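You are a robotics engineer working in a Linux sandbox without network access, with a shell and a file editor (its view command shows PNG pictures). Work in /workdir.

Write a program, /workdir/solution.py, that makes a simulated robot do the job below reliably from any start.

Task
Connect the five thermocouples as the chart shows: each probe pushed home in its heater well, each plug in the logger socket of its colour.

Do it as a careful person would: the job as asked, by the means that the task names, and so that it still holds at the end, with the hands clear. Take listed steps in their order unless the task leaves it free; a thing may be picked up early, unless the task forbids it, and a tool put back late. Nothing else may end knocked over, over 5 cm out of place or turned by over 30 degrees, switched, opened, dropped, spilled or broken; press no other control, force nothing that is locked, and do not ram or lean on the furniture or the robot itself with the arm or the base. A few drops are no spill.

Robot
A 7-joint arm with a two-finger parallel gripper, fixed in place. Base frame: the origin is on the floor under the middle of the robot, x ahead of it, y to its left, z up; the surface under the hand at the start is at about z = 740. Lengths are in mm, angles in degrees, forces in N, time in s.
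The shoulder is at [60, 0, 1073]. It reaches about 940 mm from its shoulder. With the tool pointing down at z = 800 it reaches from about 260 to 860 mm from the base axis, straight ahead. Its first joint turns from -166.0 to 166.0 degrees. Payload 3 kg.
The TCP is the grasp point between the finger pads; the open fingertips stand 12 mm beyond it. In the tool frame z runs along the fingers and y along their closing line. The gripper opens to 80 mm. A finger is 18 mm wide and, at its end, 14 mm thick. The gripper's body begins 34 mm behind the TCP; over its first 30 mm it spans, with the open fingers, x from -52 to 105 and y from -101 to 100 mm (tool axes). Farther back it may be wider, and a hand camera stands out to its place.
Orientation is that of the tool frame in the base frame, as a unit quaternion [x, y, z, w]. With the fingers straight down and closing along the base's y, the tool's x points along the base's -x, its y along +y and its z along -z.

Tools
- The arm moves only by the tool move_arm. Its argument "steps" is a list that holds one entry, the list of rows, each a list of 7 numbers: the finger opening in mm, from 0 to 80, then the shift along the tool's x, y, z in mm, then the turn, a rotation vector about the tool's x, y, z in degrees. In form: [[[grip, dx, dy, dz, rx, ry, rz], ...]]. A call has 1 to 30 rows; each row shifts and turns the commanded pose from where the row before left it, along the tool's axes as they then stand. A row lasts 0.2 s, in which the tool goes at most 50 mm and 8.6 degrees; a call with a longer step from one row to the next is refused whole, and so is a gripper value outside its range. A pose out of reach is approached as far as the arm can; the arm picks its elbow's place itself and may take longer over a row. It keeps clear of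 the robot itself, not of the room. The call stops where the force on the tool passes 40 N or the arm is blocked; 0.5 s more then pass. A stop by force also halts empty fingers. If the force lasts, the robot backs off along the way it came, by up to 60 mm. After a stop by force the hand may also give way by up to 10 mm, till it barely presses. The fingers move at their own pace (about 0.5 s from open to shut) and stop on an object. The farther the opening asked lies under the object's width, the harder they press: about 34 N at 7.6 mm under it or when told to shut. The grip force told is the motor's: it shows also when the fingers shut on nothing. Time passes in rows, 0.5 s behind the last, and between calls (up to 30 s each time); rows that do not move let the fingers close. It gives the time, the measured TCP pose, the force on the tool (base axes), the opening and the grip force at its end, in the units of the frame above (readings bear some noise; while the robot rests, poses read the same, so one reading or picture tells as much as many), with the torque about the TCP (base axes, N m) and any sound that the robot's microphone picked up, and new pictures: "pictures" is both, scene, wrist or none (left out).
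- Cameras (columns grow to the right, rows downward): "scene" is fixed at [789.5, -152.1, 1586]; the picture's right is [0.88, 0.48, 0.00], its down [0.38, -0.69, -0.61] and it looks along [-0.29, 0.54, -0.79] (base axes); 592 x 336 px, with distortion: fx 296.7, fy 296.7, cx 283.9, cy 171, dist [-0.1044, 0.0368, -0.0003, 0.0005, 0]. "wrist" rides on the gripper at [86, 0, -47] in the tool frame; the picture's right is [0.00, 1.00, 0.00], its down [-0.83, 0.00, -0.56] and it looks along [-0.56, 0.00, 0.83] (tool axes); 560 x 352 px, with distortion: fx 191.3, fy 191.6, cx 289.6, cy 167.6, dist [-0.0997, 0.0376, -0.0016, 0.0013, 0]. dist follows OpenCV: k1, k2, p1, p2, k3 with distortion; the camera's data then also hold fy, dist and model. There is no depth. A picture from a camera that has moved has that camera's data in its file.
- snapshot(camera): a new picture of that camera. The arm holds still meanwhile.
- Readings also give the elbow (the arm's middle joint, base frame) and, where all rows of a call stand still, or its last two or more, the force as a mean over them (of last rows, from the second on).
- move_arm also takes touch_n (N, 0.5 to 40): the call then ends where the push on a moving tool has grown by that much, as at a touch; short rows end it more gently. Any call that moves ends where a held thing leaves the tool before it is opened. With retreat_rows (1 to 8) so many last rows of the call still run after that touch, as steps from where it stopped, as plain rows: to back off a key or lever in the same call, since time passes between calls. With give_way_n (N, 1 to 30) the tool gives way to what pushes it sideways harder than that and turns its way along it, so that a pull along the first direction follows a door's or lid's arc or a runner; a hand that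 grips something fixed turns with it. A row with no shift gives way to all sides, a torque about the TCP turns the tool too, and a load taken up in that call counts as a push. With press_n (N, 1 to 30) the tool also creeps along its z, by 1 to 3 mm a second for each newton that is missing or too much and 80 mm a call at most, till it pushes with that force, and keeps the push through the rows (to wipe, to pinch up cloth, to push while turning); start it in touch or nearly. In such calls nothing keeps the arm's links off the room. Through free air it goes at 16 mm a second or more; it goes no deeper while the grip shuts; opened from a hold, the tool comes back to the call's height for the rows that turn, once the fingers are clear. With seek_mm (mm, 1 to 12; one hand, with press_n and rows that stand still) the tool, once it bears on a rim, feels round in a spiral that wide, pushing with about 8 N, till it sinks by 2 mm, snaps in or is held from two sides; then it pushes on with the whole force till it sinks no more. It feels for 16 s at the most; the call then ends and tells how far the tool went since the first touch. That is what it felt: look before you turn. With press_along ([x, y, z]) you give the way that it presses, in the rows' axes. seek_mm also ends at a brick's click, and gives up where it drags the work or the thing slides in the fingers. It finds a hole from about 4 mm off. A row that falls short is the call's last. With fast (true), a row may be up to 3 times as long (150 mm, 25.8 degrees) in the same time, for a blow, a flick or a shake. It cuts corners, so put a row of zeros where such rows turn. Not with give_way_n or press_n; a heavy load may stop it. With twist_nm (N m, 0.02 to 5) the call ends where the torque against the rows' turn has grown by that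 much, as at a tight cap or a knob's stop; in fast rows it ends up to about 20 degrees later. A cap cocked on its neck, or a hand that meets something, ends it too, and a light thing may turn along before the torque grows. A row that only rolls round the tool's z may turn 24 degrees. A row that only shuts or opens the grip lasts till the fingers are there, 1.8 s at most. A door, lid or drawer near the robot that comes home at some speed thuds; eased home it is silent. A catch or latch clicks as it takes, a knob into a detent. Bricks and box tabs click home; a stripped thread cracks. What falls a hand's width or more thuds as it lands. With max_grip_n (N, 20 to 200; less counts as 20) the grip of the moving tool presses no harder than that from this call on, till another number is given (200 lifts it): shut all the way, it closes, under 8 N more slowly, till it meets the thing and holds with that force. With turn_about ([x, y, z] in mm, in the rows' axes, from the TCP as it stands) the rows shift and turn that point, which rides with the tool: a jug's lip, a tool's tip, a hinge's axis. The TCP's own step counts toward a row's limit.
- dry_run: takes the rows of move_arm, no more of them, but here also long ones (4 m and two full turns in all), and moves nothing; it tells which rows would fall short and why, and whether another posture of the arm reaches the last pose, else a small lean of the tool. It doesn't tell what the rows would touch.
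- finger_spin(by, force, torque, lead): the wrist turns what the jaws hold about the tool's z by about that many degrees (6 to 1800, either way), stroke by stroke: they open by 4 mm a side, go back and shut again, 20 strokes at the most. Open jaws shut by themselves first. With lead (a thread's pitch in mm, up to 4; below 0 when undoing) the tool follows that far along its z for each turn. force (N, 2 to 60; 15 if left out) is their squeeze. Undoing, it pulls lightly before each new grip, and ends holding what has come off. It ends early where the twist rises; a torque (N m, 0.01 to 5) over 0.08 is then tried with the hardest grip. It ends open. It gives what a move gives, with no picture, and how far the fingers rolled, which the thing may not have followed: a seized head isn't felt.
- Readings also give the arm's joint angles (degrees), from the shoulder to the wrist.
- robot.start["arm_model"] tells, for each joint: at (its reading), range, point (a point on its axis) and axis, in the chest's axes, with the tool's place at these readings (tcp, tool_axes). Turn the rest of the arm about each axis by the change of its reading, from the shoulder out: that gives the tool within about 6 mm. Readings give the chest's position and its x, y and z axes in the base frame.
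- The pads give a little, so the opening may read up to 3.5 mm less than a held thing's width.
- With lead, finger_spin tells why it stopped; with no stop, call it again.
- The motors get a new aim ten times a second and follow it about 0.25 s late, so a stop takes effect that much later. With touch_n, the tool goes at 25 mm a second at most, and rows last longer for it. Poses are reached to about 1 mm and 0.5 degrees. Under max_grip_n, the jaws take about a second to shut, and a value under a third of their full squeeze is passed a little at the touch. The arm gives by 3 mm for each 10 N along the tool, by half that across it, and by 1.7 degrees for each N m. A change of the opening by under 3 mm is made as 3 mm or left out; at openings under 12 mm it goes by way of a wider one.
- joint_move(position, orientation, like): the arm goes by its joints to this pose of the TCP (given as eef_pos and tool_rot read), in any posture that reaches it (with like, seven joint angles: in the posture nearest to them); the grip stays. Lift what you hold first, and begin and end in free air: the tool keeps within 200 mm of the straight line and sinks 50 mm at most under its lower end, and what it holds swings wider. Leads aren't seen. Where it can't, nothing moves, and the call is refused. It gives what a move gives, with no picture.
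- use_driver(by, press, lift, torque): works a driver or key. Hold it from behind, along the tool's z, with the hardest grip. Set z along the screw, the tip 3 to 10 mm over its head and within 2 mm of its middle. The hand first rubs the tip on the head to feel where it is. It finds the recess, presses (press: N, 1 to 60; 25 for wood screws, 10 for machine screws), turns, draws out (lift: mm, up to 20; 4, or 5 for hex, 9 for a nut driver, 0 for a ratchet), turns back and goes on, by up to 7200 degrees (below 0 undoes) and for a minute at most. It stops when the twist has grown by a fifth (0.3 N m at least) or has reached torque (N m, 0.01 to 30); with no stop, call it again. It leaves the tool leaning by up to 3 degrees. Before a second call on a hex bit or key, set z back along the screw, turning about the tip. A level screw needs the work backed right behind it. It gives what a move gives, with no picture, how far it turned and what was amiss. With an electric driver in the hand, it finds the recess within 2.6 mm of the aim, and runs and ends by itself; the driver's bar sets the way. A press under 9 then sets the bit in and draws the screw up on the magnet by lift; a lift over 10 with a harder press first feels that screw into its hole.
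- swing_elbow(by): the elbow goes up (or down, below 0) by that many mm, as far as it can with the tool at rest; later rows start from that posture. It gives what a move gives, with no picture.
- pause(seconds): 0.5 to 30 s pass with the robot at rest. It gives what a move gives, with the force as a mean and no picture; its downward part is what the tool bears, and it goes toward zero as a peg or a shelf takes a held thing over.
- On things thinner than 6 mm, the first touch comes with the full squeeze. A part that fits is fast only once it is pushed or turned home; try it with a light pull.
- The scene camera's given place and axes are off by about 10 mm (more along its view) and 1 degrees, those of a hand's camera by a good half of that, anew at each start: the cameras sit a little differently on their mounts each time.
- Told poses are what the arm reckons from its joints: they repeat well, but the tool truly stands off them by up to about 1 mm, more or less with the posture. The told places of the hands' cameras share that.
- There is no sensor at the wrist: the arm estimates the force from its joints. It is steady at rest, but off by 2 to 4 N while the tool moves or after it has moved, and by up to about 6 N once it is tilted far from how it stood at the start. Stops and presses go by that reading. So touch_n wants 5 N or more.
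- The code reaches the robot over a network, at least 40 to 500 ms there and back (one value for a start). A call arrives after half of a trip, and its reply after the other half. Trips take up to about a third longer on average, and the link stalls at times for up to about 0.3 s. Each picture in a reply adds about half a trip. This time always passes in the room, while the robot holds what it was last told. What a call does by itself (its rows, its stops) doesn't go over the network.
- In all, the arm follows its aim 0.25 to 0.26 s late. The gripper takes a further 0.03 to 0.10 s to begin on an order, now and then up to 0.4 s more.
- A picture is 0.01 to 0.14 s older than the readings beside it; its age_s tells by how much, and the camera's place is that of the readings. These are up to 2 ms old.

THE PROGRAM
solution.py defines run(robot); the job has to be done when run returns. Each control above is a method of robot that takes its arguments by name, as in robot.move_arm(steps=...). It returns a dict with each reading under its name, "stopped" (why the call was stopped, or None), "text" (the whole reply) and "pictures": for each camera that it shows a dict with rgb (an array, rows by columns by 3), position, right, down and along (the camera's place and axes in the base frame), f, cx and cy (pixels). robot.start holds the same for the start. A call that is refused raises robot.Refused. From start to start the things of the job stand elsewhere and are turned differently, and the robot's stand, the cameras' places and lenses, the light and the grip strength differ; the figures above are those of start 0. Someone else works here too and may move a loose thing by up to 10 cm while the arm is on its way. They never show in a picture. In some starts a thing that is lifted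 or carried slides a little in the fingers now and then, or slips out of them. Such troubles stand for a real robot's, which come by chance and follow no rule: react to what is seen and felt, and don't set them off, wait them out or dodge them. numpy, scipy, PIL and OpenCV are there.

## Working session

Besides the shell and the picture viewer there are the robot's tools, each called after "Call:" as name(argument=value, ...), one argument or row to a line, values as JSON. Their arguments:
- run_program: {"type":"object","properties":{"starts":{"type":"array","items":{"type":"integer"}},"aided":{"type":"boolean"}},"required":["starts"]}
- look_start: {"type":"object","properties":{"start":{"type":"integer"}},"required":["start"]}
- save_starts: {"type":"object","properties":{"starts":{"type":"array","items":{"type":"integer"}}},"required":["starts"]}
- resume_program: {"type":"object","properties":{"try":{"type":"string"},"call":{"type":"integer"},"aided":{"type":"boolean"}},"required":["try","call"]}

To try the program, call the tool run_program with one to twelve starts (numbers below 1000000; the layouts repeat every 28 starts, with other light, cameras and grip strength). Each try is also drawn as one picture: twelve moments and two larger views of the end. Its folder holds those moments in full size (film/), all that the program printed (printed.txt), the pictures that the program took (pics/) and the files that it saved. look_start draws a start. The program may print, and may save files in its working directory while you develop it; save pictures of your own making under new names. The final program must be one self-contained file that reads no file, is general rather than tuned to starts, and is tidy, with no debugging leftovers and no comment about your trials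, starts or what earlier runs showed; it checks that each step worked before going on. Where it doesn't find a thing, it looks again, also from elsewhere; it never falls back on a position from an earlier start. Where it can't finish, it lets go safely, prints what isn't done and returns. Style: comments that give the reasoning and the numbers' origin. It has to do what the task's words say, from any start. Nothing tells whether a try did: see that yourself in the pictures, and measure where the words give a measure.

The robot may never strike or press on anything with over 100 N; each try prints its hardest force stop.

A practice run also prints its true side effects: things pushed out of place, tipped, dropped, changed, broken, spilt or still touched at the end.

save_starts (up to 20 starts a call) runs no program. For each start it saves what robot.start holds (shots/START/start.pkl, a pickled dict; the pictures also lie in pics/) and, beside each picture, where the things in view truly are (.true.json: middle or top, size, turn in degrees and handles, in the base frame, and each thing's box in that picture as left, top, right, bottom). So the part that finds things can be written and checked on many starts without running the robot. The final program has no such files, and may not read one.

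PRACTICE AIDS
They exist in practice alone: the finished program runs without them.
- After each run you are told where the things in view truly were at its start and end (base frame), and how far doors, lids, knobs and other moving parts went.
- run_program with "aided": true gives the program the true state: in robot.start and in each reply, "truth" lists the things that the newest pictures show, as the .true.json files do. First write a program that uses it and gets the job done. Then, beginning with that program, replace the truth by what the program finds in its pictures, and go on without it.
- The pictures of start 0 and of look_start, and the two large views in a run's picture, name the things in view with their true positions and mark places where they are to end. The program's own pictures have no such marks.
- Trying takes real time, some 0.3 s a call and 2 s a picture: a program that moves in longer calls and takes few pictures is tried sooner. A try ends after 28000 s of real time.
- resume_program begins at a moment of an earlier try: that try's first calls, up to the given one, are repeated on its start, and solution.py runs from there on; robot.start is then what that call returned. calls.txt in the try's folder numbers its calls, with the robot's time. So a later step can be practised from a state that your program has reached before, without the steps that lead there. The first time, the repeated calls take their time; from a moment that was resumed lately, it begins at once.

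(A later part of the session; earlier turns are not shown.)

```bash
cd /workdir && ls -la . src dev runs && cat src/00_head.py src/10_camera.py
```

```text
.:
total 68
drwxr-xr-x  9 agent agent  4096 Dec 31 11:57 .
drwxr-xr-x 22 root  root   4096 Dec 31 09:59 ..
drwxr-xr-x  2 agent agent  4096 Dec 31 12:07 dev
drwxr-xr-x  2 agent agent  4096 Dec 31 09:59 pics
drwxr-xr-x 10 agent agent  4096 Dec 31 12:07 runs
drwxr-xr-x 30 agent agent  4096 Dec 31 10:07 shots
-rw-r--r--  1 agent agent 29513 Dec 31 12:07 solution.py
drwxr-xr-x  2 agent agent  4096 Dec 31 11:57 src
drwxr-xr-x  3 agent agent  4096 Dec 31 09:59 start0
drwxr-xr-x  2 agent agent  4096 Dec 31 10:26 v

dev:
total 76
drwxr-xr-x 2 agent agent 4096 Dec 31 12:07 .
drwxr-xr-x 9 agent agent 4096 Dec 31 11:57 ..
-rw-r--r-- 1 agent agent  545 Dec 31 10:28 ba.pkl
-rw-r--r-- 1 agent agent  545 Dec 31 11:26 ba2.pkl
-rw-r--r-- 1 agent agent 1716 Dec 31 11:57 dbg.py
-rw-r--r-- 1 agent agent 1119 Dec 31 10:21 e1.py
-rw-r--r-- 1 agent agent 1689 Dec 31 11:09 e2.py
-rw-r--r-- 1 agent agent 1642 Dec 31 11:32 e3.py
-rw-r--r-- 1 agent agent 3238 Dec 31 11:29 lib0.py
-rw-r--r-- 1 agent agent 1440 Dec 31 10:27 m1.py
-rw-r--r-- 1 agent agent 2881 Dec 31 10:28 m2.py
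-rw-r--r-- 1 agent agent 1434 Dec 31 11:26 m3.py
-rw-r--r-- 1 agent agent 1604 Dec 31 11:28 m4.py
-rw-r--r-- 1 agent agent 1268 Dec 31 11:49 m5.py
-rw-r--r-- 1 agent agent  336 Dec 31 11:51 m6.py
-rw-r--r-- 1 agent agent  582 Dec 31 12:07 main1.py
-rw-r--r-- 1 agent agent  662 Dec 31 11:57 off.py
-rw-r--r-- 1 agent agent  798 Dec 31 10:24 sheet.py
-rw-r--r-- 1 agent agent  342 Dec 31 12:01 t1.py

runs:
total 40
drwxr-xr-x 10 agent agent 4096 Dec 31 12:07 .
drwxr-xr-x  9 agent agent 4096 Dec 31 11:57 ..
drwxr-xr-x  3 agent agent 4096 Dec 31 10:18 003_start2
drwxr-xr-x  4 agent agent 4096 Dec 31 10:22 004_start2
drwxr-xr-x  4 agent agent 4096 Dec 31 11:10 005_start2
drwxr-xr-x  4 agent agent 4096 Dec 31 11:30 006_start2
drwxr-xr-x  4 agent agent 4096 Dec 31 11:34 007_start2
drwxr-xr-x  4 agent agent 4096 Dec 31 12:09 008_start1
drwxr-xr-x  4 agent agent 4096 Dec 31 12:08 008_start2
drwxr-xr-x  4 agent agent 4096 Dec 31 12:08 008_start9

src:
total 44
drwxr-xr-x 2 agent agent  4096 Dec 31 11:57 .
drwxr-xr-x 9 agent agent  4096 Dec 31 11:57 ..
-rw-r--r-- 1 agent agent  4002 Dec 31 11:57 00_head.py
-rw-r--r-- 1 agent agent  4609 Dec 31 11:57 10_camera.py
-rw-r--r-- 1 agent agent  4359 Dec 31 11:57 20_arm.py
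-rw-r--r-- 1 agent agent 14245 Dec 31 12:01 30_bench.py
"""Connect five thermocouples: plugs into the logger, probes into the heater.

Lengths are in mm, angles in degrees, forces in N.
"""
import itertools

import cv2
import numpy as np
from scipy.optimize import least_squares, linear_sum_assignment
from scipy.spatial import cKDTree
from scipy.spatial.transform import Rotation

UP = np.array([0.0, 0.0, 1.0])

# From the robot's description.
TABLE_Z = 740.0
SHOULDER = np.array([60.0, 0.0, 1073.0])
CAMERA_IN_TOOL = np.array([86.0, 0.0, -47.0])
FINGER_TIP = 12.0          # the fingertips stand this far beyond the TCP
FINGER_HALF_WIDTH = 9.0

# Sizes of the equipment, triangulated from hand-camera pictures.
LOGGER_SIZE = (74.0, 256.0, 58.0)      # depth, width, height
SOCKET_PITCH, SOCKET_HEIGHT, PIN_GAP = 47.0, 36.0, 11.1
WELL_PITCH, WELL_HEIGHT = 42.0, 88.3
WELLS_BEHIND_FACE = 136.0              # only centres the search for the wells
CHART_TILT = 28.0
CHART_ROWS = 211.0 - 39.5 * np.arange(5)          # up the board from its foot
CHART_LEAD, CHART_DIGIT, CHART_SOCKET = -143.0, -25.0, 119.0   # columns

# Hues of the lead colours once the grey bench is made neutral.
HUES = {"yellow": 48.0, "orange": 23.0, "blue": 214.0, "purple": 271.0}
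COLOURS = ("black",) + tuple(HUES)


class Trouble(Exception):
    """A step did not work; the caller looks again and tries another way."""


# ---------------------------------------------------------------- geometry

def unit(v):
    return np.asarray(v, float) / (np.linalg.norm(v) + 1e-12)


def level(azimuth):
    """Horizontal unit vector."""
    a = np.radians(azimuth)
    return np.array([np.cos(a), np.sin(a), 0.0])


def azimuth_of(v):
    return float(np.degrees(np.arctan2(v[1], v[0])))


def wrap(angle):
    return (angle + 180.0) % 360.0 - 180.0


def turn(rotation_vector):
    return Rotation.from_rotvec(np.radians(rotation_vector)).as_matrix()


def turn_vector(matrix):
    return np.degrees(Rotation.from_matrix(matrix).as_rotvec())


def angle_between(a, b):
    return float(np.degrees(np.arccos(np.clip(unit(a) @ unit(b), -1, 1))))


def span(low, high, step):
    """Evenly spaced values from low to high, at most step apart."""
    return np.linspace(low, high, int(np.ceil(abs(high - low) / step - 1e-9)) + 1)


class Pose:
    """A frame: origin p, and its axes as the columns of R."""

    def __init__(self, p, R):
        self.p, self.R = np.array(p, float), np.array(R, float)

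    def __matmul__(self, other):
        return Pose(self.p + self.R @ other.p, self.R @ other.R)

    def inverse(self):
        return Pose(-self.R.T @ self.p, self.R.T)

    def at(self, *local):
        return self.p + self.R @ np.array(local, float)

    def to_world(self, points):
        return np.asarray(points, float) @ self.R.T + self.p

    def to_local(self, points):
        return (np.asarray(points, float) - self.p) @ self.R

    def shifted(self, by):
        return Pose(self.p + by, self.R)

    @property
    def x(self):
        return self.R[:, 0]

    @property
    def y(self):
        return self.R[:, 1]

    @property
    def z(self):
        return self.R[:, 2]


def upright(p, azimuth):
    """A frame with z up and x along the azimuth."""
    return Pose(p, turn(UP * azimuth))


def tool_axes(heading, lean=0.0, toward=None):
    """Fingers down and the camera looking along the heading; then the
    fingers are leaned toward an azimuth (the heading if none is given)."""
    toward = heading if toward is None else toward
    down = turn(UP * heading) @ np.diag([-1.0, 1.0, -1.0])
    return turn(level(toward - 90.0) * lean) @ down


def heading_and_lean(R):
    """Inverse of tool_axes; the lean comes as a rotation vector."""
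    lean = unit(np.cross(-UP, R[:, 2])) * angle_between(-UP, R[:, 2])
    return azimuth_of(-(turn(-lean) @ R)[:, 0]), lean


def camera_pose(eye, heading, lean=0.0, toward=None):
    """The tool pose that puts the hand camera at eye."""
    R = tool_axes(heading, lean, toward)
    return Pose(eye - R @ CAMERA_IN_TOOL, R)


# ---------------------------------------------------------------- pictures

class View:
    """A picture with its camera. mount corrects the told camera pose."""

    def __init__(self, picture, mount=None, tool=None, opening=80.0):
        self.rgb = np.asarray(picture["rgb"], np.float32)
        axes = np.array([picture[k] for k in ("right", "down", "along")], float).T
        left, _, right = np.linalg.svd(axes)
        self.told = Pose(picture["position"], left @ right)
        self.pose = self.told if mount is None else self.told @ mount
        self.focal = np.array([picture["f"], picture.get("fy", picture["f"])], float)
        self.centre = np.array([picture["cx"], picture["cy"]], float)
        self.dist = np.array(picture.get("dist", np.zeros(5)), float)
        self.tool, self.opening = tool, opening

    def normalised(self, points):
        """Pinhole coordinates; points behind the camera land far outside."""
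        c = self.pose.to_local(points)
        n = np.clip(c[..., :2] / np.maximum(c[..., 2:], 1e-3), -4, 4)
        return np.where(c[..., 2:] > 1e-3, n, 4.0)

    def distorted(self, n):
        k1, k2, p1, p2, k3 = self.dist
        x, y = n[..., 0], n[..., 1]
        r2 = x * x + y * y
        radial = 1 + r2 * (k1 + r2 * (k2 + r2 * k3))
        bent = np.stack([x * radial + 2 * p1 * x * y + p2 * (r2 + 2 * x * x),
                         y * radial + 2 * p2 * x * y + p1 * (r2 + 2 * y * y)], -1)
        return bent * self.focal + self.centre

    def pixels(self, points):
        return self.distorted(self.normalised(points))

    def sample(self, pixels, image=None):
        """Picture values at pixel positions of any shape; 0 off the picture."""
        image = self.rgb if image is None else image
        flat = np.clip(pixels, -9, 9999).reshape(-1, 2).astype(np.float32)
        count = len(flat)
        # remap takes maps of under 32767 columns, hence the folding.
        folded = np.resize(flat, (count // 512 + 1, 512, 2))
        values = cv2.remap(image, folded, None, cv2.INTER_LINEAR)
        tail = image.shape[2:]
        return values.reshape((-1,) + tail)[:count].reshape(pixels.shape[:-1] + tail)

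    def at(self, points, image=None):
        return self.sample(self.pixels(points), image)


def grid(origin, across, down, xs, ys):
    """Points of a plane, laid out as a picture of len(ys) rows."""
    return origin + xs[None, :, None] * across + ys[:, None, None] * down


def hue_and_chroma(rgb):
    """Hue, and the spread of the channels. Mixing with grey keeps the hue."""
    flat = np.ascontiguousarray(rgb, np.float32).reshape(-1, 1, 3)
    hue = cv2.cvtColor(flat, cv2.COLOR_RGB2HSV)[..., 0].reshape(rgb.shape[:-1])
    return hue, rgb.max(-1) - rgb.min(-1)


def name_colours(patches):
    """Names five white-balanced patches, each colour used once."""
    hue, chroma = hue_and_chroma(np.asarray(patches))
    strength = np.clip(chroma / 0.2, 0, 1)
    cost = np.stack([strength] + [1 - strength + np.abs(wrap(hue - h)) / 60
                                  for h in HUES.values()], 1)
    rows, columns = linear_sum_assignment(cost ** 2)
    if cost[rows, columns].max() > 0.8:
        raise Trouble("the five colours cannot be told apart")
    return [COLOURS[c] for c in columns]


def best_match(image, template):
    """Normalised correlation: best score and where the template's middle lies."""
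    scores = cv2.matchTemplate(np.float32(image), np.float32(template), cv2.TM_CCOEFF_NORMED)
    _, score, _, (column, row) = cv2.minMaxLoc(np.nan_to_num(scores))
    return score, (row + template.shape[0] // 2, column + template.shape[1] // 2)


def find_hole(view, guess, across, down, radius, reach):
    """Middle of a dark round hole near guess on a plane, or None."""
    step = 0.25
    xs = span(-reach - radius - 2, reach + radius + 2, step)
    x, y = np.meshgrid(xs, xs)
    bright = view.at(grid(guess, across, down, xs, xs)).max(-1)
    blob = (cv2.GaussianBlur(bright, (0, 0), 0.6 * radius / step)
            - cv2.GaussianBlur(bright, (0, 0), radius / step))
    blob[np.hypot(x, y) > reach] = 0
    cx, cy = x.flat[blob.argmin()], y.flat[blob.argmin()]
    for _ in range(4):
        r = np.hypot(x - cx, y - cy)
        ground = np.median(bright[(r > radius + 1) & (r < radius + 2)])
        core = bright[r < 1.2].mean()
        if core >= 0.8 * ground:
            return None
        weight = np.clip(0.75 * ground + 0.25 * core - bright, 0, None) * (r < radius + 1.5)
        cx, cy = (weight * x).sum() / weight.sum(), (weight * y).sum() / weight.sum()
    return guess + cx * across + cy * down
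```

```bash
cd /workdir && cat src/20_arm.py src/30_bench.py
```

```text
# ---------------------------------------------------------------- the arm

class Arm:
    """Moves along paths of poses and keeps the latest readings."""

    def __init__(self, robot):
        self.robot = robot
        self.mount = Pose(np.zeros(3), np.eye(3))
        self.grip = float(robot.start["gripper_width"])
        self.heading = 0.0
        self.heard = ""
        self.take(robot.start)
        # The last joint reads 0 when the camera looks away from the shoulder.
        turned = azimuth_of(self.pose.p - SHOULDER) - self.joints[6]
        self.heading = turned + wrap(self.heading - turned)

    def take(self, reply):
        self.reply = reply
        self.pose = Pose(reply["eef_pos"], Rotation.from_quat(reply["tool_rot"]).as_matrix())
        self.force = np.array(reply["wrist_force"], float)
        self.opening = float(reply["gripper_width"])
        self.joints = np.array(reply["joint angles"], float)
        # The heading is not wrapped: it tells which way round the wrist is wound.
        self.heading += wrap(heading_and_lean(self.pose.R)[0] - self.heading)
        self.heard += str(reply.get("heard") or "")
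        return reply

    def rows(self, path, step, swing):
        """Rows along the path, and the heading after each. A stop on the
        path is a Pose, or (Pose, heading) to say which way round to turn."""
        rows, headings = [], []
        last, heading = self.pose, self.heading
        for stop in path:
            goal, wound = stop if isinstance(stop, tuple) else (stop, heading)
            first, lean0 = last, heading_and_lean(last.R)[1]
            facing, lean1 = heading_and_lean(goal.R)
            change = wound + wrap(facing - wound) - heading
            # The 1.15 covers the coupling of lean and heading.
            angle = 1.15 * np.hypot(change, np.linalg.norm(lean1 - lean0))
            count = int(max(1, np.ceil(np.linalg.norm(goal.p - first.p) / step),
                            np.ceil(angle / swing)))
            for t in np.arange(1, count + 1) / count:
                pose = Pose(first.p + t * (goal.p - first.p),
                            turn(lean0 + t * (lean1 - lean0)) @ tool_axes(heading + t * change))
                delta = last.inverse() @ pose
                rows.append([self.grip] + delta.p.tolist() + turn_vector(delta.R).tolist())
                headings.append(heading + t * change)
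                last = pose
            heading += change
        return rows, headings

    def move(self, *path, step=45.0, swing=8.4, settle=0, pictures="none", **options):
        """Follows the path; returns why it was stopped, or None."""
        rows, headings = self.rows(path, step, swing)
        rows += [[self.grip] + [0.0] * 6] * settle
        headings += [headings[-1] if headings else self.heading] * settle
        # 20 rows turn by under 180 degrees, so take() can follow the winding.
        for first in range(0, len(rows), 20):
            last = first + 20 >= len(rows)
            self.take(self.robot.move_arm(steps=[rows[first:first + 20]],
                                          pictures=pictures if last else "none", **options))
            if self.reply["stopped"]:
                break
        return self.reply["stopped"]

    def can_follow(self, *path):
        for coarse in (2, 3, 5, 9):
            rows, _ = self.rows(path, 50.0 * coarse, 8.4 * coarse)
            if len(rows) <= 30:
                break
        try:
            reply = self.robot.dry_run(steps=[rows])
        except self.robot.Refused:
            return False
        return "row" not in str(reply.get("would fall short") or "")

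    def set_grip(self, opening, **options):
        self.grip = float(opening)
        self.move(settle=1, **options)

    def look(self, *path):
        """A hand-camera view at the path's end. Two still rows let the arm
        come to rest, as a picture is older than the pose told with it."""
        if self.move(*path, settle=2, pictures="wrist"):
            raise Trouble("the hand met something on its way to a viewpoint")
        return self.view()

    def view(self):
        picture = (self.reply.get("pictures") or {}).get("wrist")
        if picture is None:
            picture = self.robot.snapshot(camera="wrist")["pictures"]["wrist"]
        return View(picture, self.mount, self.pose, self.opening)


# ---------------------------------------------------------------- the bench
# The logger's frame lies on the table under its middle socket, the heater's
# under its middle well; x points away from the sockets' side, y to the left.

SOCKET_HOLES = np.array([[[0.0, (2 - i) * SOCKET_PITCH + side * PIN_GAP / 2, SOCKET_HEIGHT]
                          for side in (1, -1)] for i in range(5)])
WELLS = np.array([[0.0, (2 - i) * WELL_PITCH, WELL_HEIGHT] for i in range(5)])


def spot_logger(view, around, reach, azimuths, step):
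    """Rough logger pose from its lid: dark, with a pale green display at the
    right end. Returns (score, pose), the score being 1 at best."""
    xs = span(-reach, reach, step)
    ground = grid(np.array([around[0], around[1], TABLE_Z + LOGGER_SIZE[2]]),
                  level(0), level(90), xs, xs)
    rgb = view.at(ground)
    shown = rgb.min(-1) > 0
    rgb = np.log(np.where(shown[..., None], rgb, np.median(view.rgb, (0, 1))) + 8)
    grey, green = rgb.mean(-1), rgb[..., 1] - rgb[..., [0, 2]].mean(-1)
    outward = (ground - SHOULDER)[..., :2]
    distance = np.linalg.norm(outward, axis=-1)
    ks = step * np.arange(-(150 // step), 150 // step + 1)

    def mean(image, part):
        return cv2.filter2D(image, -1, np.float32(part / part.sum()))

    best = (-1.0, None)
    for azimuth in azimuths:
        x, y, _ = np.moveaxis(upright(np.zeros(3), azimuth).to_local(
            grid(np.zeros(3), level(0), level(90), ks, ks)), -1, 0)
        display = (abs(x - 4) < 12) & (abs(y + 80) < 27)
        lid = (abs(x) < 35) & (abs(y) < 126) & ~((abs(x - 4) < 18) & (abs(y + 80) < 33))
        front = (x < -40) & (x > -50) & (abs(y) < 126)
        sides = [lid & side for side in (y > -47, y < -113, (y < -47) & (x > 22), (y < -47) & (x < -14))]
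        shade = mean(grey, lid)
        # The divisors are the contrasts of a clear view, in log brightness.
        cues = [(mean(grey, display) - np.max([mean(grey, side) for side in sides], 0)) / 0.6,
                (mean(green, display) - np.max([mean(green, side) for side in sides], 0)) / 0.1,
                (mean(grey, front) - shade) / 0.35]
        uneven = np.sqrt(np.clip(mean(grey * grey, lid) - shade ** 2, 0, None))
        usable = (distance > 300) & (distance < 850) & (outward @ level(azimuth)[:2] > 0.3 * distance)
        score = np.prod(np.tanh(1.5 * np.clip(cues, 0, None)), 0) * np.exp(-2 * uneven) * usable
        row, column = np.unravel_index(score.argmax(), score.shape)
        if score[row, column] > best[0]:
            face = ground[row, column] - level(azimuth) * LOGGER_SIZE[0] / 2
            best = (float(score[row, column]), upright(face - UP * LOGGER_SIZE[2], azimuth))
    return best


def see_sockets(view, logger):
    """Pairs of (hole in the logger's frame, its pixel)."""
    xs, ys = span(-140, 140, 0.5), span(-30, 30, 0.5)
    face = grid(logger.at(0, 0, SOCKET_HEIGHT), -logger.y, -UP, xs, ys)
    darkest = view.at(face).min(-1)      # all five colours are dark in this
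    x, y = np.meshgrid(span(-120, 120, 0.5), span(-14, 14, 0.5))
    patches = ~((abs((x + SOCKET_PITCH / 2) % SOCKET_PITCH - SOCKET_PITCH / 2) < 17.5)
                & (abs(y) < 10) & (abs(x) < 112))
    score, (row, column) = best_match(darkest, patches)
    if score < 0.4:
        return []
    found = []
    for holes in SOCKET_HOLES:
        near = grid(face[row, column] + logger.y * holes[:, 1].mean(), -logger.y, -UP,
                    span(-31, 31, 0.5), span(-18, 18, 0.5))
        score, place = best_match(view.at(near).min(-1), patches[:, abs(x[0]) <= 22])
        middles = [find_hole(view, near[place] + logger.y * side * PIN_GAP / 2,
                             -logger.y, -UP, 2.8, 2.5) for side in (1, -1)]
        if score > 0.5 and all(m is not None for m in middles) and np.linalg.norm(
                middles[0] - middles[1] - logger.y * PIN_GAP) < 1.5:
            found += [(hole, view.pixels(m)) for hole, m in zip(holes, middles)]
    return found


def see_wells(view, heater, reach):
    """Pairs of (well in the heater's frame, its pixel). A well is dark inside
    a wholly bright ring, which tells it from the numerals beside it."""
    xs, ys = span(-100 - reach, 100 + reach, 1.0), span(-reach - 25, reach + 25, 1.0)
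    top = grid(heater.at(0, 0, WELL_HEIGHT), -heater.y, -heater.x, xs, ys)
    grey = view.at(top).mean(-1)
    r = np.hypot(*np.meshgrid(np.arange(-12, 13), np.arange(-12, 13)))
    ring = cv2.erode(grey, np.uint8((r > 7.5) & (r < 11)))
    spots = np.clip(1 - grey / (ring + 1), 0, 0.4) * (grey > 0)
    spots = cv2.dilate(spots, np.ones((3, 7), np.uint8))
    best = (0.0, None)
    rows, columns = np.meshgrid(np.flatnonzero(abs(ys) <= reach), np.flatnonzero(abs(xs) <= reach))
    for slant in np.radians(span(-12, 12, 1.0)):
        r = rows[..., None] + np.int32(np.round(-WELLS[:, 1] * np.sin(slant)))
        c = columns[..., None] + np.int32(np.round(-WELLS[:, 1] * np.cos(slant)))
        total = spots[r, c].sum(-1)
        k = np.unravel_index(total.argmax(), total.shape)
        if total[k] > best[0]:
            best = (total[k], top[r[k], c[k]])
    if best[0] < 0.6:
        return []
    middles = [find_hole(view, p, heater.y, heater.x, 3.2, 5.0) for p in best[1]]
    return [(well, view.pixels(m)) for well, m in zip(WELLS, middles) if m is not None]


def adjust(sightings, logger, heater):
    """Fits the hand camera's mount and both boxes' poses to the holes seen.
    sightings holds (view, 0 for the logger or 1 for the heater, pairs)."""
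    def unpack(v):
        boxes = [upright(box.p * [1, 1, 0] + [w[0], w[1], TABLE_Z + v[12]], azimuth_of(box.x) + w[2])
                 for box, w in ((logger, v[6:9]), (heater, v[9:12]))]
        return Pose(v[:3], turn(v[3:6])), boxes

    def misfit(v):
        mount, boxes = unpack(v)
        errors = []
        for view, box, pairs in sightings:
            view.pose = view.told @ mount
            points, pixels = (np.array(a) for a in zip(*pairs))
            errors.append((view.pixels(boxes[box].to_world(points)) - pixels).ravel())
        return np.concatenate(errors)

    # Priors: the mount is off by about 6 mm and 0.6 degrees, the table by
    # little, the boxes by anything; 0.4 px is what a hole's place is good for.
    prior = 0.4 / np.array([6, 6, 6, 0.6, 0.6, 0.6, 99, 99, 30, 99, 99, 30, 0.5])
    fit = least_squares(lambda v: np.r_[misfit(v), v * prior], np.zeros(13),
                        loss="soft_l1", f_scale=0.4)
    mount, (logger, heater) = unpack(fit.x)
    return mount, logger, heater, float(np.median(np.abs(misfit(fit.x))))


def numeral(number):
    """The numerals 1 to 5 as strokes, 29 mm high, at 1 px to the mm."""
    strokes = {
        1: [[(-7, -8), (0, -13), (1, -13), (1, 12)], [(-8, 12), (9, 12)]],
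        2: [[(-8, -8), (-5, -12), (0, -13), (5, -12), (8, -7), (5, -1), (-5, 7), (-8, 12), (9, 12)]],
        3: [[(-8, -9), (-4, -13), (3, -13), (7, -9), (6, -3), (-1, -1), (6, 1), (8, 6),
             (5, 11), (0, 13), (-5, 11), (-8, 8)]],
        4: [[(5, 13), (5, -13), (3, -13), (-9, 6), (10, 6)]],
        5: [[(8, -12), (-6, -12), (-7, 0), (0, -3), (6, -1), (8, 5), (6, 10), (0, 13),
             (-5, 11), (-8, 8)]]}
    image = np.ones((37, 31), np.float32)
    cv2.polylines(image, [np.int32(s) + np.int32([15, 18]) for s in strokes[number]], False, 0, 3)
    return cv2.GaussianBlur(image, (0, 0), 1.5)


def read_chart(view, heater):
    """Returns the chart's pose (the middle of its foot) and {colour: well}."""
    slope = np.array([np.sin(np.radians(CHART_TILT)), 0, np.cos(np.radians(CHART_TILT))])

    def board(across, up):
        return grid(np.zeros(3), level(-90), slope, np.array(across, float),
                    np.array(up, float)).reshape(-1, 3)

    # The ten colour patches (85 and 51 mm wide, 25 high) against the paper.
    edges = np.array([CHART_LEAD - 42, CHART_LEAD + 42, CHART_SOCKET - 25, CHART_SOCKET + 25])
    inward = np.array([1, -1, 1, -1])
    ink = board(edges + 6 * inward, np.r_[CHART_ROWS - 7, CHART_ROWS + 7])
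    paper = np.r_[board(edges - 8 * inward, np.r_[CHART_ROWS - 7, CHART_ROWS + 7]),
                  board(edges + 6 * inward, np.r_[CHART_ROWS - 18, CHART_ROWS + 18])]
    darkest = np.log(view.rgb.min(-1) + 30)
    chroma = view.rgb.max(-1) - view.rgb.min(-1)

    def score(places, azimuth):
        R = turn(UP * azimuth)
        on, off = (view.pixels(places[:, None] + points @ R.T) for points in (ink, paper))
        dark, light = view.sample(on, darkest), view.sample(off, darkest)
        colour = view.sample(on, chroma).mean(1) - view.sample(off, chroma).mean(1)
        return (light.mean(1) - dark.mean(1) - light.std(1) + colour / 100) * (dark.min(1) > 0)

    place, azimuth = heater.at(190, 0, 0), azimuth_of(heater.x)
    for depth, width, swing, step in ((160, 260, 30, 8.0), (12, 12, 4, 1.5)):
        places = grid(place, heater.x, heater.y, span(-depth, depth, step),
                      span(-width, width, step)).reshape(-1, 3)
        azimuths = azimuth + span(-swing, swing, step / 3)
        scores = np.array([score(places, a) for a in azimuths])
        i, j = np.unravel_index(scores.argmax(), scores.shape)
        place, azimuth = places[j], azimuths[i]
    chart = upright(place, azimuth)

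    white = np.median(view.at(chart.to_world(paper)), 0)
    colours = name_colours([np.median(view.at(chart.to_world(
        board(edges + 5 * inward, [row - 7, row, row + 7]))), 0) / white for row in CHART_ROWS])
    likeness = np.zeros((5, 5))
    for i, row in enumerate(CHART_ROWS):
        cell = grid(chart.to_world(board([CHART_DIGIT], [row])[0]), -chart.y,
                    -chart.R @ slope, span(-21, 21, 1.0), span(-23, 23, 1.0))
        likeness[i] = [best_match(view.at(cell).mean(-1), numeral(n))[0] for n in range(1, 6)]
    rows, wells = linear_sum_assignment(-likeness)
    if likeness[rows, wells].min() < 0.6 or (likeness.argmax(1) != wells).sum() > 1:
        raise Trouble("the chart cannot be read from here")
    return chart, dict(zip(colours, wells.tolist()))


class Bench:
    """Finds the logger, heater and chart, and calibrates the hand camera."""

    def __init__(self, arm):
        self.arm = arm
        for guess in self.guesses():
            try:
                self.measure(guess)
                return
            except Trouble as trouble:
                print("looking again:", trouble)
        raise Trouble("the logger, the heater or the chart was not found")

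    def guesses(self):
        """Rough logger poses: from the first pictures, then from a sweep."""
        def spot(view):
            return spot_logger(view, SHOULDER, 1000, span(-174, 180, 6), 5.0)

        first = [spot(View(p)) for p in self.arm.robot.start["pictures"].values()]
        for score, pose in sorted(first, key=lambda found: -found[0]):
            if score > 0.15:
                yield pose
        ahead = azimuth_of(self.arm.pose.p - SHOULDER)
        for azimuth in ahead + np.array([0, 40, 80, 20, -40, -80]):
            high = Pose(SHOULDER + level(azimuth) * 430, tool_axes(azimuth))
            score, pose = spot(self.arm.look((high, azimuth)))
            if score > 0.15:
                yield pose

    def look_from(self, frame, eye, swing=0.0, lean=0.0):
        heading = azimuth_of(frame.x) + swing
        stop = (camera_pose(frame.at(*eye), heading, lean), heading)
        if not self.arm.can_follow(stop):
            raise Trouble("a viewpoint is out of reach")
        return self.arm.look(stop)

    def measure(self, logger):
        # From 330 mm up the hand clears everything, however poor the guess.
        high = self.look_from(logger, (-130, 0, 330))
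        score, logger = spot_logger(high, logger.p, 330, azimuth_of(logger.x) + span(-20, 20, 4), 3.0)
        score, logger = spot_logger(high, logger.p, 210, azimuth_of(logger.x) + span(-3, 3, 1), 1.5)
        if score < 0.25:
            raise Trouble("no logger where it was expected")
        self.logger, self.heater = logger, logger.shifted(logger.x * WELLS_BEHIND_FACE)
        self.sightings = []
        # Turning the hand between views parts the mount's error from the boxes' places.
        front = self.look_from(self.logger, (-140, 0, 180))
        self.add(front, 0, see_sockets(front, self.logger), 6)
        for eye, swing in (((-115, -75, 180), 35), ((-115, 75, 180), -35)):
            view = self.look_from(self.logger, eye, swing)
            self.add(view, 0, see_sockets(view, self.logger), 4)
        above = self.look_from(self.logger, (35, 0, 235))
        self.add(above, 1, see_wells(above, self.heater, 40), 5)
        high.pose = high.told @ self.arm.mount
        self.add(high, 0, see_sockets(high, self.logger), 0)
        self.add(high, 1, see_wells(high, self.heater, 4), 0)

        beside = [[0, side * 13.5, SOCKET_HEIGHT + z] for side in (1, -1) for z in (-5, 0, 5)]
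        white = np.median(front.at(self.logger.to_world(
            [[0, k * SOCKET_PITCH, z] for k in (-1.5, -0.5, 0.5, 1.5) for z in (12, 18)])), 0)
        names = name_colours([np.median(front.at(self.logger.to_world(beside) + self.logger.y * y), 0)
                              / white for y in SOCKET_HOLES[..., 1].mean(1)])
        self.socket_of = {name: i for i, name in enumerate(names)}
        self.read()

    def add(self, view, box, pairs, needed):
        if len(pairs) < needed:
            raise Trouble("too few socket holes or wells in view")
        if pairs:
            self.sightings.append((view, box, pairs))
            mount, logger, heater, misfit = adjust(self.sightings, self.logger, self.heater)
            if misfit > 0.8:
                raise Trouble("the views of the logger and heater disagree")
            self.arm.mount, self.logger, self.heater, self.misfit = mount, logger, heater, misfit

    def read(self):
        for eye, lean in (((-40, 0, 260), 32), ((-70, 70, 280), 30), ((-70, -70, 280), 30)):
            try:
                self.chart, self.well_of = read_chart(self.look_from(self.heater, eye, 0, lean), self.heater)
                return
            except Trouble as trouble:
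                print("looking again:", trouble)
        raise Trouble("the chart was not read")
```

```bash
cd /workdir && cat dev/dbg.py dev/off.py dev/sheet.py dev/main1.py dev/t1.py; cat dev/e3.py
```

```text
# ---- development wrapper: records every call
import pickle as _pk, time as _tm, traceback as _tb
class _Rec:
    def __init__(s, robot):
        s._r = robot; s.start = robot.start; s.Refused = robot.Refused; s.log = [('start', {}, robot.start)]; s.t0 = _tm.time()
    def __getattr__(s, name):
        f = getattr(s._r, name)
        def call(**kw):
            t = _tm.time(); rep = f(**kw); s.log.append((name, kw, rep)); n = len(s.log) - 1
            o = {k: v for k, v in kw.items() if k != 'steps' and v != 'none'}
            if name == 'dry_run': s.lines.append('%d dry %s' % (n, rep['text'][:150]))
            elif 'eef_pos' in rep:
                s.lines.append('%d %s n=%d %s t=%.1f real=%.0f p=%s F=%s w=%.1f q=%s %s %s' % (n, name, len(kw.get('steps', [[]])[0]), o, rep['clock'], _tm.time() - s.t0, rep['eef_pos'], rep['wrist_force'], rep['gripper_width'], [int(q) for q in rep['joint angles']], rep.get('heard') or '', (rep['stopped'] or '')[:70]))
            return rep
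        return call
    lines = []
_print = print
def print(*a):
    _Rec.lines.append('>> ' + ' '.join(str(x) for x in a))
_run = run
def run(robot):
    rec = _Rec(robot)
    try:
        _run(rec)
    except Exception:
        _Rec.lines.append(_tb.format_exc()); _print('CRASH', _tb.format_exc()[-300:])
    finally:
        for _, _, rep in rec.log:
            for p in (rep.get('pictures') or {}).values():
                if 'rgb' in p: p['png'] = cv2.imencode('.png', p.pop('rgb'))[1]
        _pk.dump(rec.log, open('log.pkl', 'wb'))
        open('trace.txt', 'w').write('\n'.join(_Rec.lines) + '\n')
        _print([l for l in _Rec.lines if l.startswith('>>')][-1:][0][:200], 'real %.0f' % (_tm.time() - rec.t0))
import sys,pickle,glob,json,time
sys.path.insert(0,'/workdir/dev')
from sheet import sheet
for _f in sorted(glob.glob('/workdir/src/*.py')): exec(compile(open(_f).read(),_f,'exec'))
def load(run):
    L=pickle.load(open(glob.glob(f'/workdir/runs/{int(run):03d}_*/log.pkl')[0],'rb'))
    for _,_,rep in L:
        for p in (rep.get('pictures') or {}).values():
            if 'png' in p: p['rgb']=cv2.imdecode(p['png'],1)
    return L
def wview(rep,mount=None):
    return View(rep['pictures']['wrist'],mount,Pose(rep['eef_pos'],Rotation.from_quat(rep['tool_rot']).as_matrix()),rep['gripper_width'])
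def bgr(a): return np.uint8(np.clip(a,0,255))[...,::-1].copy()
import sys,cv2,numpy as np
def sheet(ims,cols,scale=1.0,out='v/a.png',labels=None):
    ims=[cv2.resize(i,None,fx=scale,fy=scale,interpolation=cv2.INTER_CUBIC if scale>1 else cv2.INTER_AREA) for i in ims]
    h=max(i.shape[0] for i in ims); w=max(i.shape[1] for i in ims)
    rows=(len(ims)+cols-1)//cols
    S=np.zeros((rows*h,cols*w,3),np.uint8)
    for k,i in enumerate(ims):
        if i.ndim==2: i=cv2.cvtColor(i,cv2.COLOR_GRAY2BGR)
        S[k//cols*h:k//cols*h+i.shape[0],k%cols*w:k%cols*w+i.shape[1]]=i
        if labels: cv2.putText(S,str(labels[k]),(k%cols*w+4,k//cols*h+14),0,0.45,(0,255,0),1)
    cv2.imwrite('/workdir/'+out,S)
if __name__=='__main__':
    fs=sys.argv[3:]
    sheet([cv2.imread(f) for f in fs],int(sys.argv[1]),float(sys.argv[2]),labels=[f.split('/')[-1] for f in fs])
def run(robot):
    arm = Arm(robot)
    b = Bench(arm)
    for eye, swing in (((20, 290, 300), 0), ((20, -290, 300), 0)):
        b.look_from(b.logger, eye, swing, -10)
    f = lambda P: (b.logger.to_local(P.p)[:2].round(1).tolist(), round(azimuth_of(P.x) - azimuth_of(b.logger.x), 1))
    print(b.logger.p.round(1), round(azimuth_of(b.logger.x), 1), f(b.heater), f(b.chart), arm.mount.p.round(1), turn_vector(arm.mount.R).round(1), round(b.misfit, 2), ''.join(c[2] + str(w + 1) for c, w in b.well_of.items()), ''.join(c[2] for c in b.socket_of), [len(s[2]) for s in b.sightings])
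from off import *
for i in range(28):
    d=pickle.load(open(f'/workdir/shots/{i}/start.pkl','rb')); t=time.time(); s=''
    for c,p in d['pictures'].items():
        sc,P=spot_logger(View(p), SHOULDER, 1000, span(-174, 180, 6), 5.0)
        s+=' %s %.2f %s %.0f'%(c,sc,P.p[:2].round(),azimuth_of(P.x))
    print(i,s,'%.1fs'%(time.time()-t))
az=45.05; u=dirv(az); v=np.cross(Z,u); c=np.array([542.15,372.66,740.])
def at(a,b,h): return c+a*u+b*v+h*Z
def probe(A,ctr,d,well,a=48):
    e=dirv(d); g=np.array([*ctr,747.])-14*e   # handle middle
    R=tool_R(d,a,True); tcp=g+8.8*Z-3*e
    A.go(tcp+150*Z,tool_R(d+90),grip=34)
    A.go(tcp+150*Z,tool_R(d+179))
    A.go(tcp+60*Z,R,pictures='both')
    A.go(tcp+10*Z,R,step=15)
    A.go(tcp,R,step=3,touch_n=10)
    still(A,3,grip=0,pictures='both')
    tip=A.R.T@(g+58.5*e-A.p); tip[1]=0; ax=A.R.T@e; print('tip',tip,ax)
    A.go(tcp+100*Z,R,step=20,pictures='both')
    w=at(136,(3-well)*42,88.3)
    A.go(at(0,(3-well)*42+np.sign((g-c)@v)*60,190),tool_R(d+179),step=20,pictures='both')
    A.go(A.p,tool_R(az+90),step=20)
    A.go(at(40,(3-well)*42,190),tool_R(az),step=20,pictures='both')
    Ri=tool_R(az,90-np.degrees(np.arctan2(ax[2],ax[0])))
    A.go(w+30*Z-Ri@tip,Ri,step=20)
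    A.go(w+5*Z-Ri@tip,Ri,step=6)
    A.go(w+5*Z-Ri@tip,Ri,step=6,pictures='both')
    A.go(w-28*Z-Ri@tip,Ri,step=2,touch_n=8,pictures='both'); print('tip at',A.p+A.R@tip-w)
    if A.rep['stopped'] and (A.p+A.R@tip-w)[2]>-5:
        still(A,5,press_n=10,seek_mm=5,press_along=list(map(float,A.R.T@-Z)),pictures='both'); print('tip at',A.p+A.R@tip-w)
    for f in (10,20,28):
        still(A,8,press_n=f,press_along=list(map(float,A.R.T@-Z)),pictures='wrist'); print('tip at',A.p+A.R@tip-w)
    A.go(A.p+4*Z)
    still(A,3,grip=24,pictures='both')
    A.go(A.p-50*A.R[:,2],step=10,pictures='both')
    A.go(at(0,0,220),tool_R(az),pictures='both')
def run(robot):
    A=Arm(robot)
    A.go(at(-50,0,250),tool_R(az))
    probe(A,(414,693),15,3)
    A.save()
```

```bash
cd /workdir && for s in 1 2 9; do echo == $s; cut -c1-260 runs/008_start$s/trace.txt | tail -40; done; ls runs/008_start1/pics
```

```text
== 1
2 move_arm n=8 {'pictures': 'wrist'} t=15.5 real=26 p=[375.0, 435.3, 1023.2] F=[1.0, 0.5, 0.6] w=79.9 q=[56, 1, -2, 124, 0, 54, 12]  
3 dry every row is in reach
4 move_arm n=6 {'pictures': 'wrist'} t=18.4 real=29 p=[364.0, 412.1, 872.5] F=[1.5, -0.8, 0.6] w=79.9 q=[54, 13, 0, 135, 0, 31, 9]  
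>> looking again: the views of the logger and heater disagree
5 dry every row is in reach
6 move_arm n=6 {'pictures': 'wrist'} t=20.5 real=30 p=[375.0, 420.5, 1022.8] F=[0.8, -1.2, -1.2] w=79.9 q=[53, 0, 0, 126, 0, 53, 10]  
7 dry every row is in reach
8 move_arm n=6 {'pictures': 'wrist'} t=23.4 real=33 p=[364.9, 411.1, 872.7] F=[-0.1, -0.7, 0.6] w=79.9 q=[56, 13, -2, 135, 1, 32, 8]  
>> looking again: the views of the logger and heater disagree
9 move_arm n=7 {'pictures': 'wrist'} t=25.6 real=34 p=[316.3, 345.0, 1072.8] F=[1.2, -1.0, 0.3] w=79.9 q=[54, -20, -1, 140, 0, 60, 0]  
10 dry every row is in reach
11 move_arm n=5 {'pictures': 'wrist'} t=34.0 real=45 p=[369.4, 421.0, 1022.2] F=[-1.2, 0.0, 0.1] w=79.9 q=[53, -1, 0, 127, 0, 54, 11]  
12 dry every row is in reach
13 move_arm n=6 {'pictures': 'wrist'} t=37.0 real=48 p=[364.7, 412.1, 873.7] F=[0.7, -0.6, 0.4] w=79.9 q=[55, 12, -2, 135, 0, 32, 9]  
>> looking again: the views of the logger and heater disagree
14 move_arm n=11 {'pictures': 'wrist'} t=39.9 real=50 p=[33.8, 427.6, 1072.0] F=[1.1, -0.1, 0.4] w=79.9 q=[77, -21, 15, 140, 6, 60, -5]  
15 move_arm n=9 {'pictures': 'wrist'} t=50.0 real=61 p=[-132.0, 356.8, 1072.9] F=[2.5, 0.5, -0.2] w=79.9 q=[162, -32, -40, 143, -22, 65, 19]  
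16 move_arm n=10 {'pictures': 'wrist'} t=59.0 real=71 p=[182.9, 412.2, 1072.1] F=[-0.1, -0.1, -1.1] w=79.9 q=[122, -29, -45, 139, -22, 64, 18]  
17 dry every row is in reach
18 move_arm n=7 {'pictures': 'wrist'} t=67.4 real=81 p=[369.9, 421.3, 1023.1] F=[-0.5, -0.6, 0.4] w=79.9 q=[124, -3, -70, 127, -4, 53, 14]  
19 dry every row is in reach
20 move_arm n=6 {'pictures': 'wrist'} t=70.3 real=83 p=[364.7, 408.9, 872.9] F=[0.7, 0.4, 0.6] w=79.9 q=[108, 22, -53, 134, 30, 36, -11]  
>> looking again: the views of the logger and heater disagree
21 move_arm n=11 {'pictures': 'wrist'} t=73.6 real=85 p=[478.7, 99.6, 1072.9] F=[0.3, 0.3, -0.6] w=79.9 q=[76, -38, -55, 137, -32, 69, 26]  
22 dry every row is in reach
23 move_arm n=10 {'pictures': 'wrist'} t=83.4 real=96 p=[375.9, 421.2, 1022.4] F=[-0.3, 0.0, 0.1] w=79.9 q=[114, -1, -61, 126, -1, 53, 12]  
24 dry every row is in reach
25 move_arm n=6 {'pictures': 'wrist'} t=87.0 real=99 p=[363.6, 412.0, 873.0] F=[0.3, -0.8, -0.7] w=79.9 q=[104, 20, -49, 134, 27, 35, -9]  
>> looking again: the views of the logger and heater disagree
26 move_arm n=17 {'pictures': 'wrist'} t=91.3 real=101 p=[444.7, -192.2, 1074.1] F=[1.9, 0.9, -0.1] w=79.9 q=[44, -45, -60, 136, -40, 74, 32]  
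Traceback (most recent call last):
  File "solution.py", line 638, in run
    _run(rec)
    ~~~~^^^^^
  File "solution.py", line 608, in run
    b = Bench(arm)
  File "solution.py", line 532, in __init__
    raise Trouble("the logger, the heater or the chart was not found")
<run_path>.Trouble: the logger, the heater or the chart was not found

== 2
>> looking again: a viewpoint is out of reach
>> looking again: a viewpoint is out of reach
Traceback (most recent call last):
  File "solution.py", line 638, in run
    _run(rec)
    ~~~~^^^^^
  File "solution.py", line 608, in run
    b = Bench(arm)
  File "solution.py", line 526, in __init__
    for guess in self.guesses():
                 ~~~~~~~~~~~~^^
  File "solution.py", line 546, in guesses
    score, pose = spot(self.arm.look((high, azimuth)))
                       ~~~~~~~~~~~~~^^^^^^^^^^^^^^^^^
  File "solution.py", line 323, in look
    if self.move(*path, settle=2, pictures="wrist"):
       ~~~~~~~~~^^^^^^^^^^^^^^^^^^^^^^^^^^^^^^^^^^^
  File "solution.py", line 299, in move
    self.take(self.robot.move_arm(steps=[rows[first:first + 20]],
              ~~~~~~~~~~~~~~~~~~~^^^^^^^^^^^^^^^^^^^^^^^^^^^^^^^^
  File "solution.py", line 623, in call
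    t = _tm.time(); rep = f(**kw); s.log.append((name, kw, rep)); n = len(s.log) - 1
                          ~^^^^^^
Refused: 80.1 is not a number from 0 to 80

== 9
>> looking again: a viewpoint is out of reach
>> looking again: a viewpoint is out of reach
Traceback (most recent call last):
  File "solution.py", line 638, in run
    _run(rec)
    ~~~~^^^^^
  File "solution.py", line 608, in run
    b = Bench(arm)
  File "solution.py", line 526, in __init__
    for guess in self.guesses():
                 ~~~~~~~~~~~~^^
  File "solution.py", line 546, in guesses
    score, pose = spot(self.arm.look((high, azimuth)))
                       ~~~~~~~~~~~~~^^^^^^^^^^^^^^^^^
  File "solution.py", line 323, in look
    if self.move(*path, settle=2, pictures="wrist"):
       ~~~~~~~~~^^^^^^^^^^^^^^^^^^^^^^^^^^^^^^^^^^^
  File "solution.py", line 299, in move
    self.take(self.robot.move_arm(steps=[rows[first:first + 20]],
              ~~~~~~~~~~~~~~~~~~~^^^^^^^^^^^^^^^^^^^^^^^^^^^^^^^^
  File "solution.py", line 623, in call
    t = _tm.time(); rep = f(**kw); s.log.append((name, kw, rep)); n = len(s.log) - 1
                          ~^^^^^^
Refused: 80.1 is not a number from 0 to 80

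000_scene.json
000_scene.png
000_wrist.json
000_wrist.png
003_wrist.json
003_wrist.png
005_wrist.json
005_wrist.png
008_wrist.json
008_wrist.png
010_wrist.json
010_wrist.png
012_wrist.json
012_wrist.png
015_wrist.json
015_wrist.png
017_wrist.json
017_wrist.png
018_wrist.json
018_wrist.png
020_wrist.json
020_wrist.png
022_wrist.json
022_wrist.png
026_wrist.json
026_wrist.png
028_wrist.json
028_wrist.png
029_wrist.json
029_wrist.png
033_wrist.json
033_wrist.png
035_wrist.json
035_wrist.png
037_wrist.json
037_wrist.png
```

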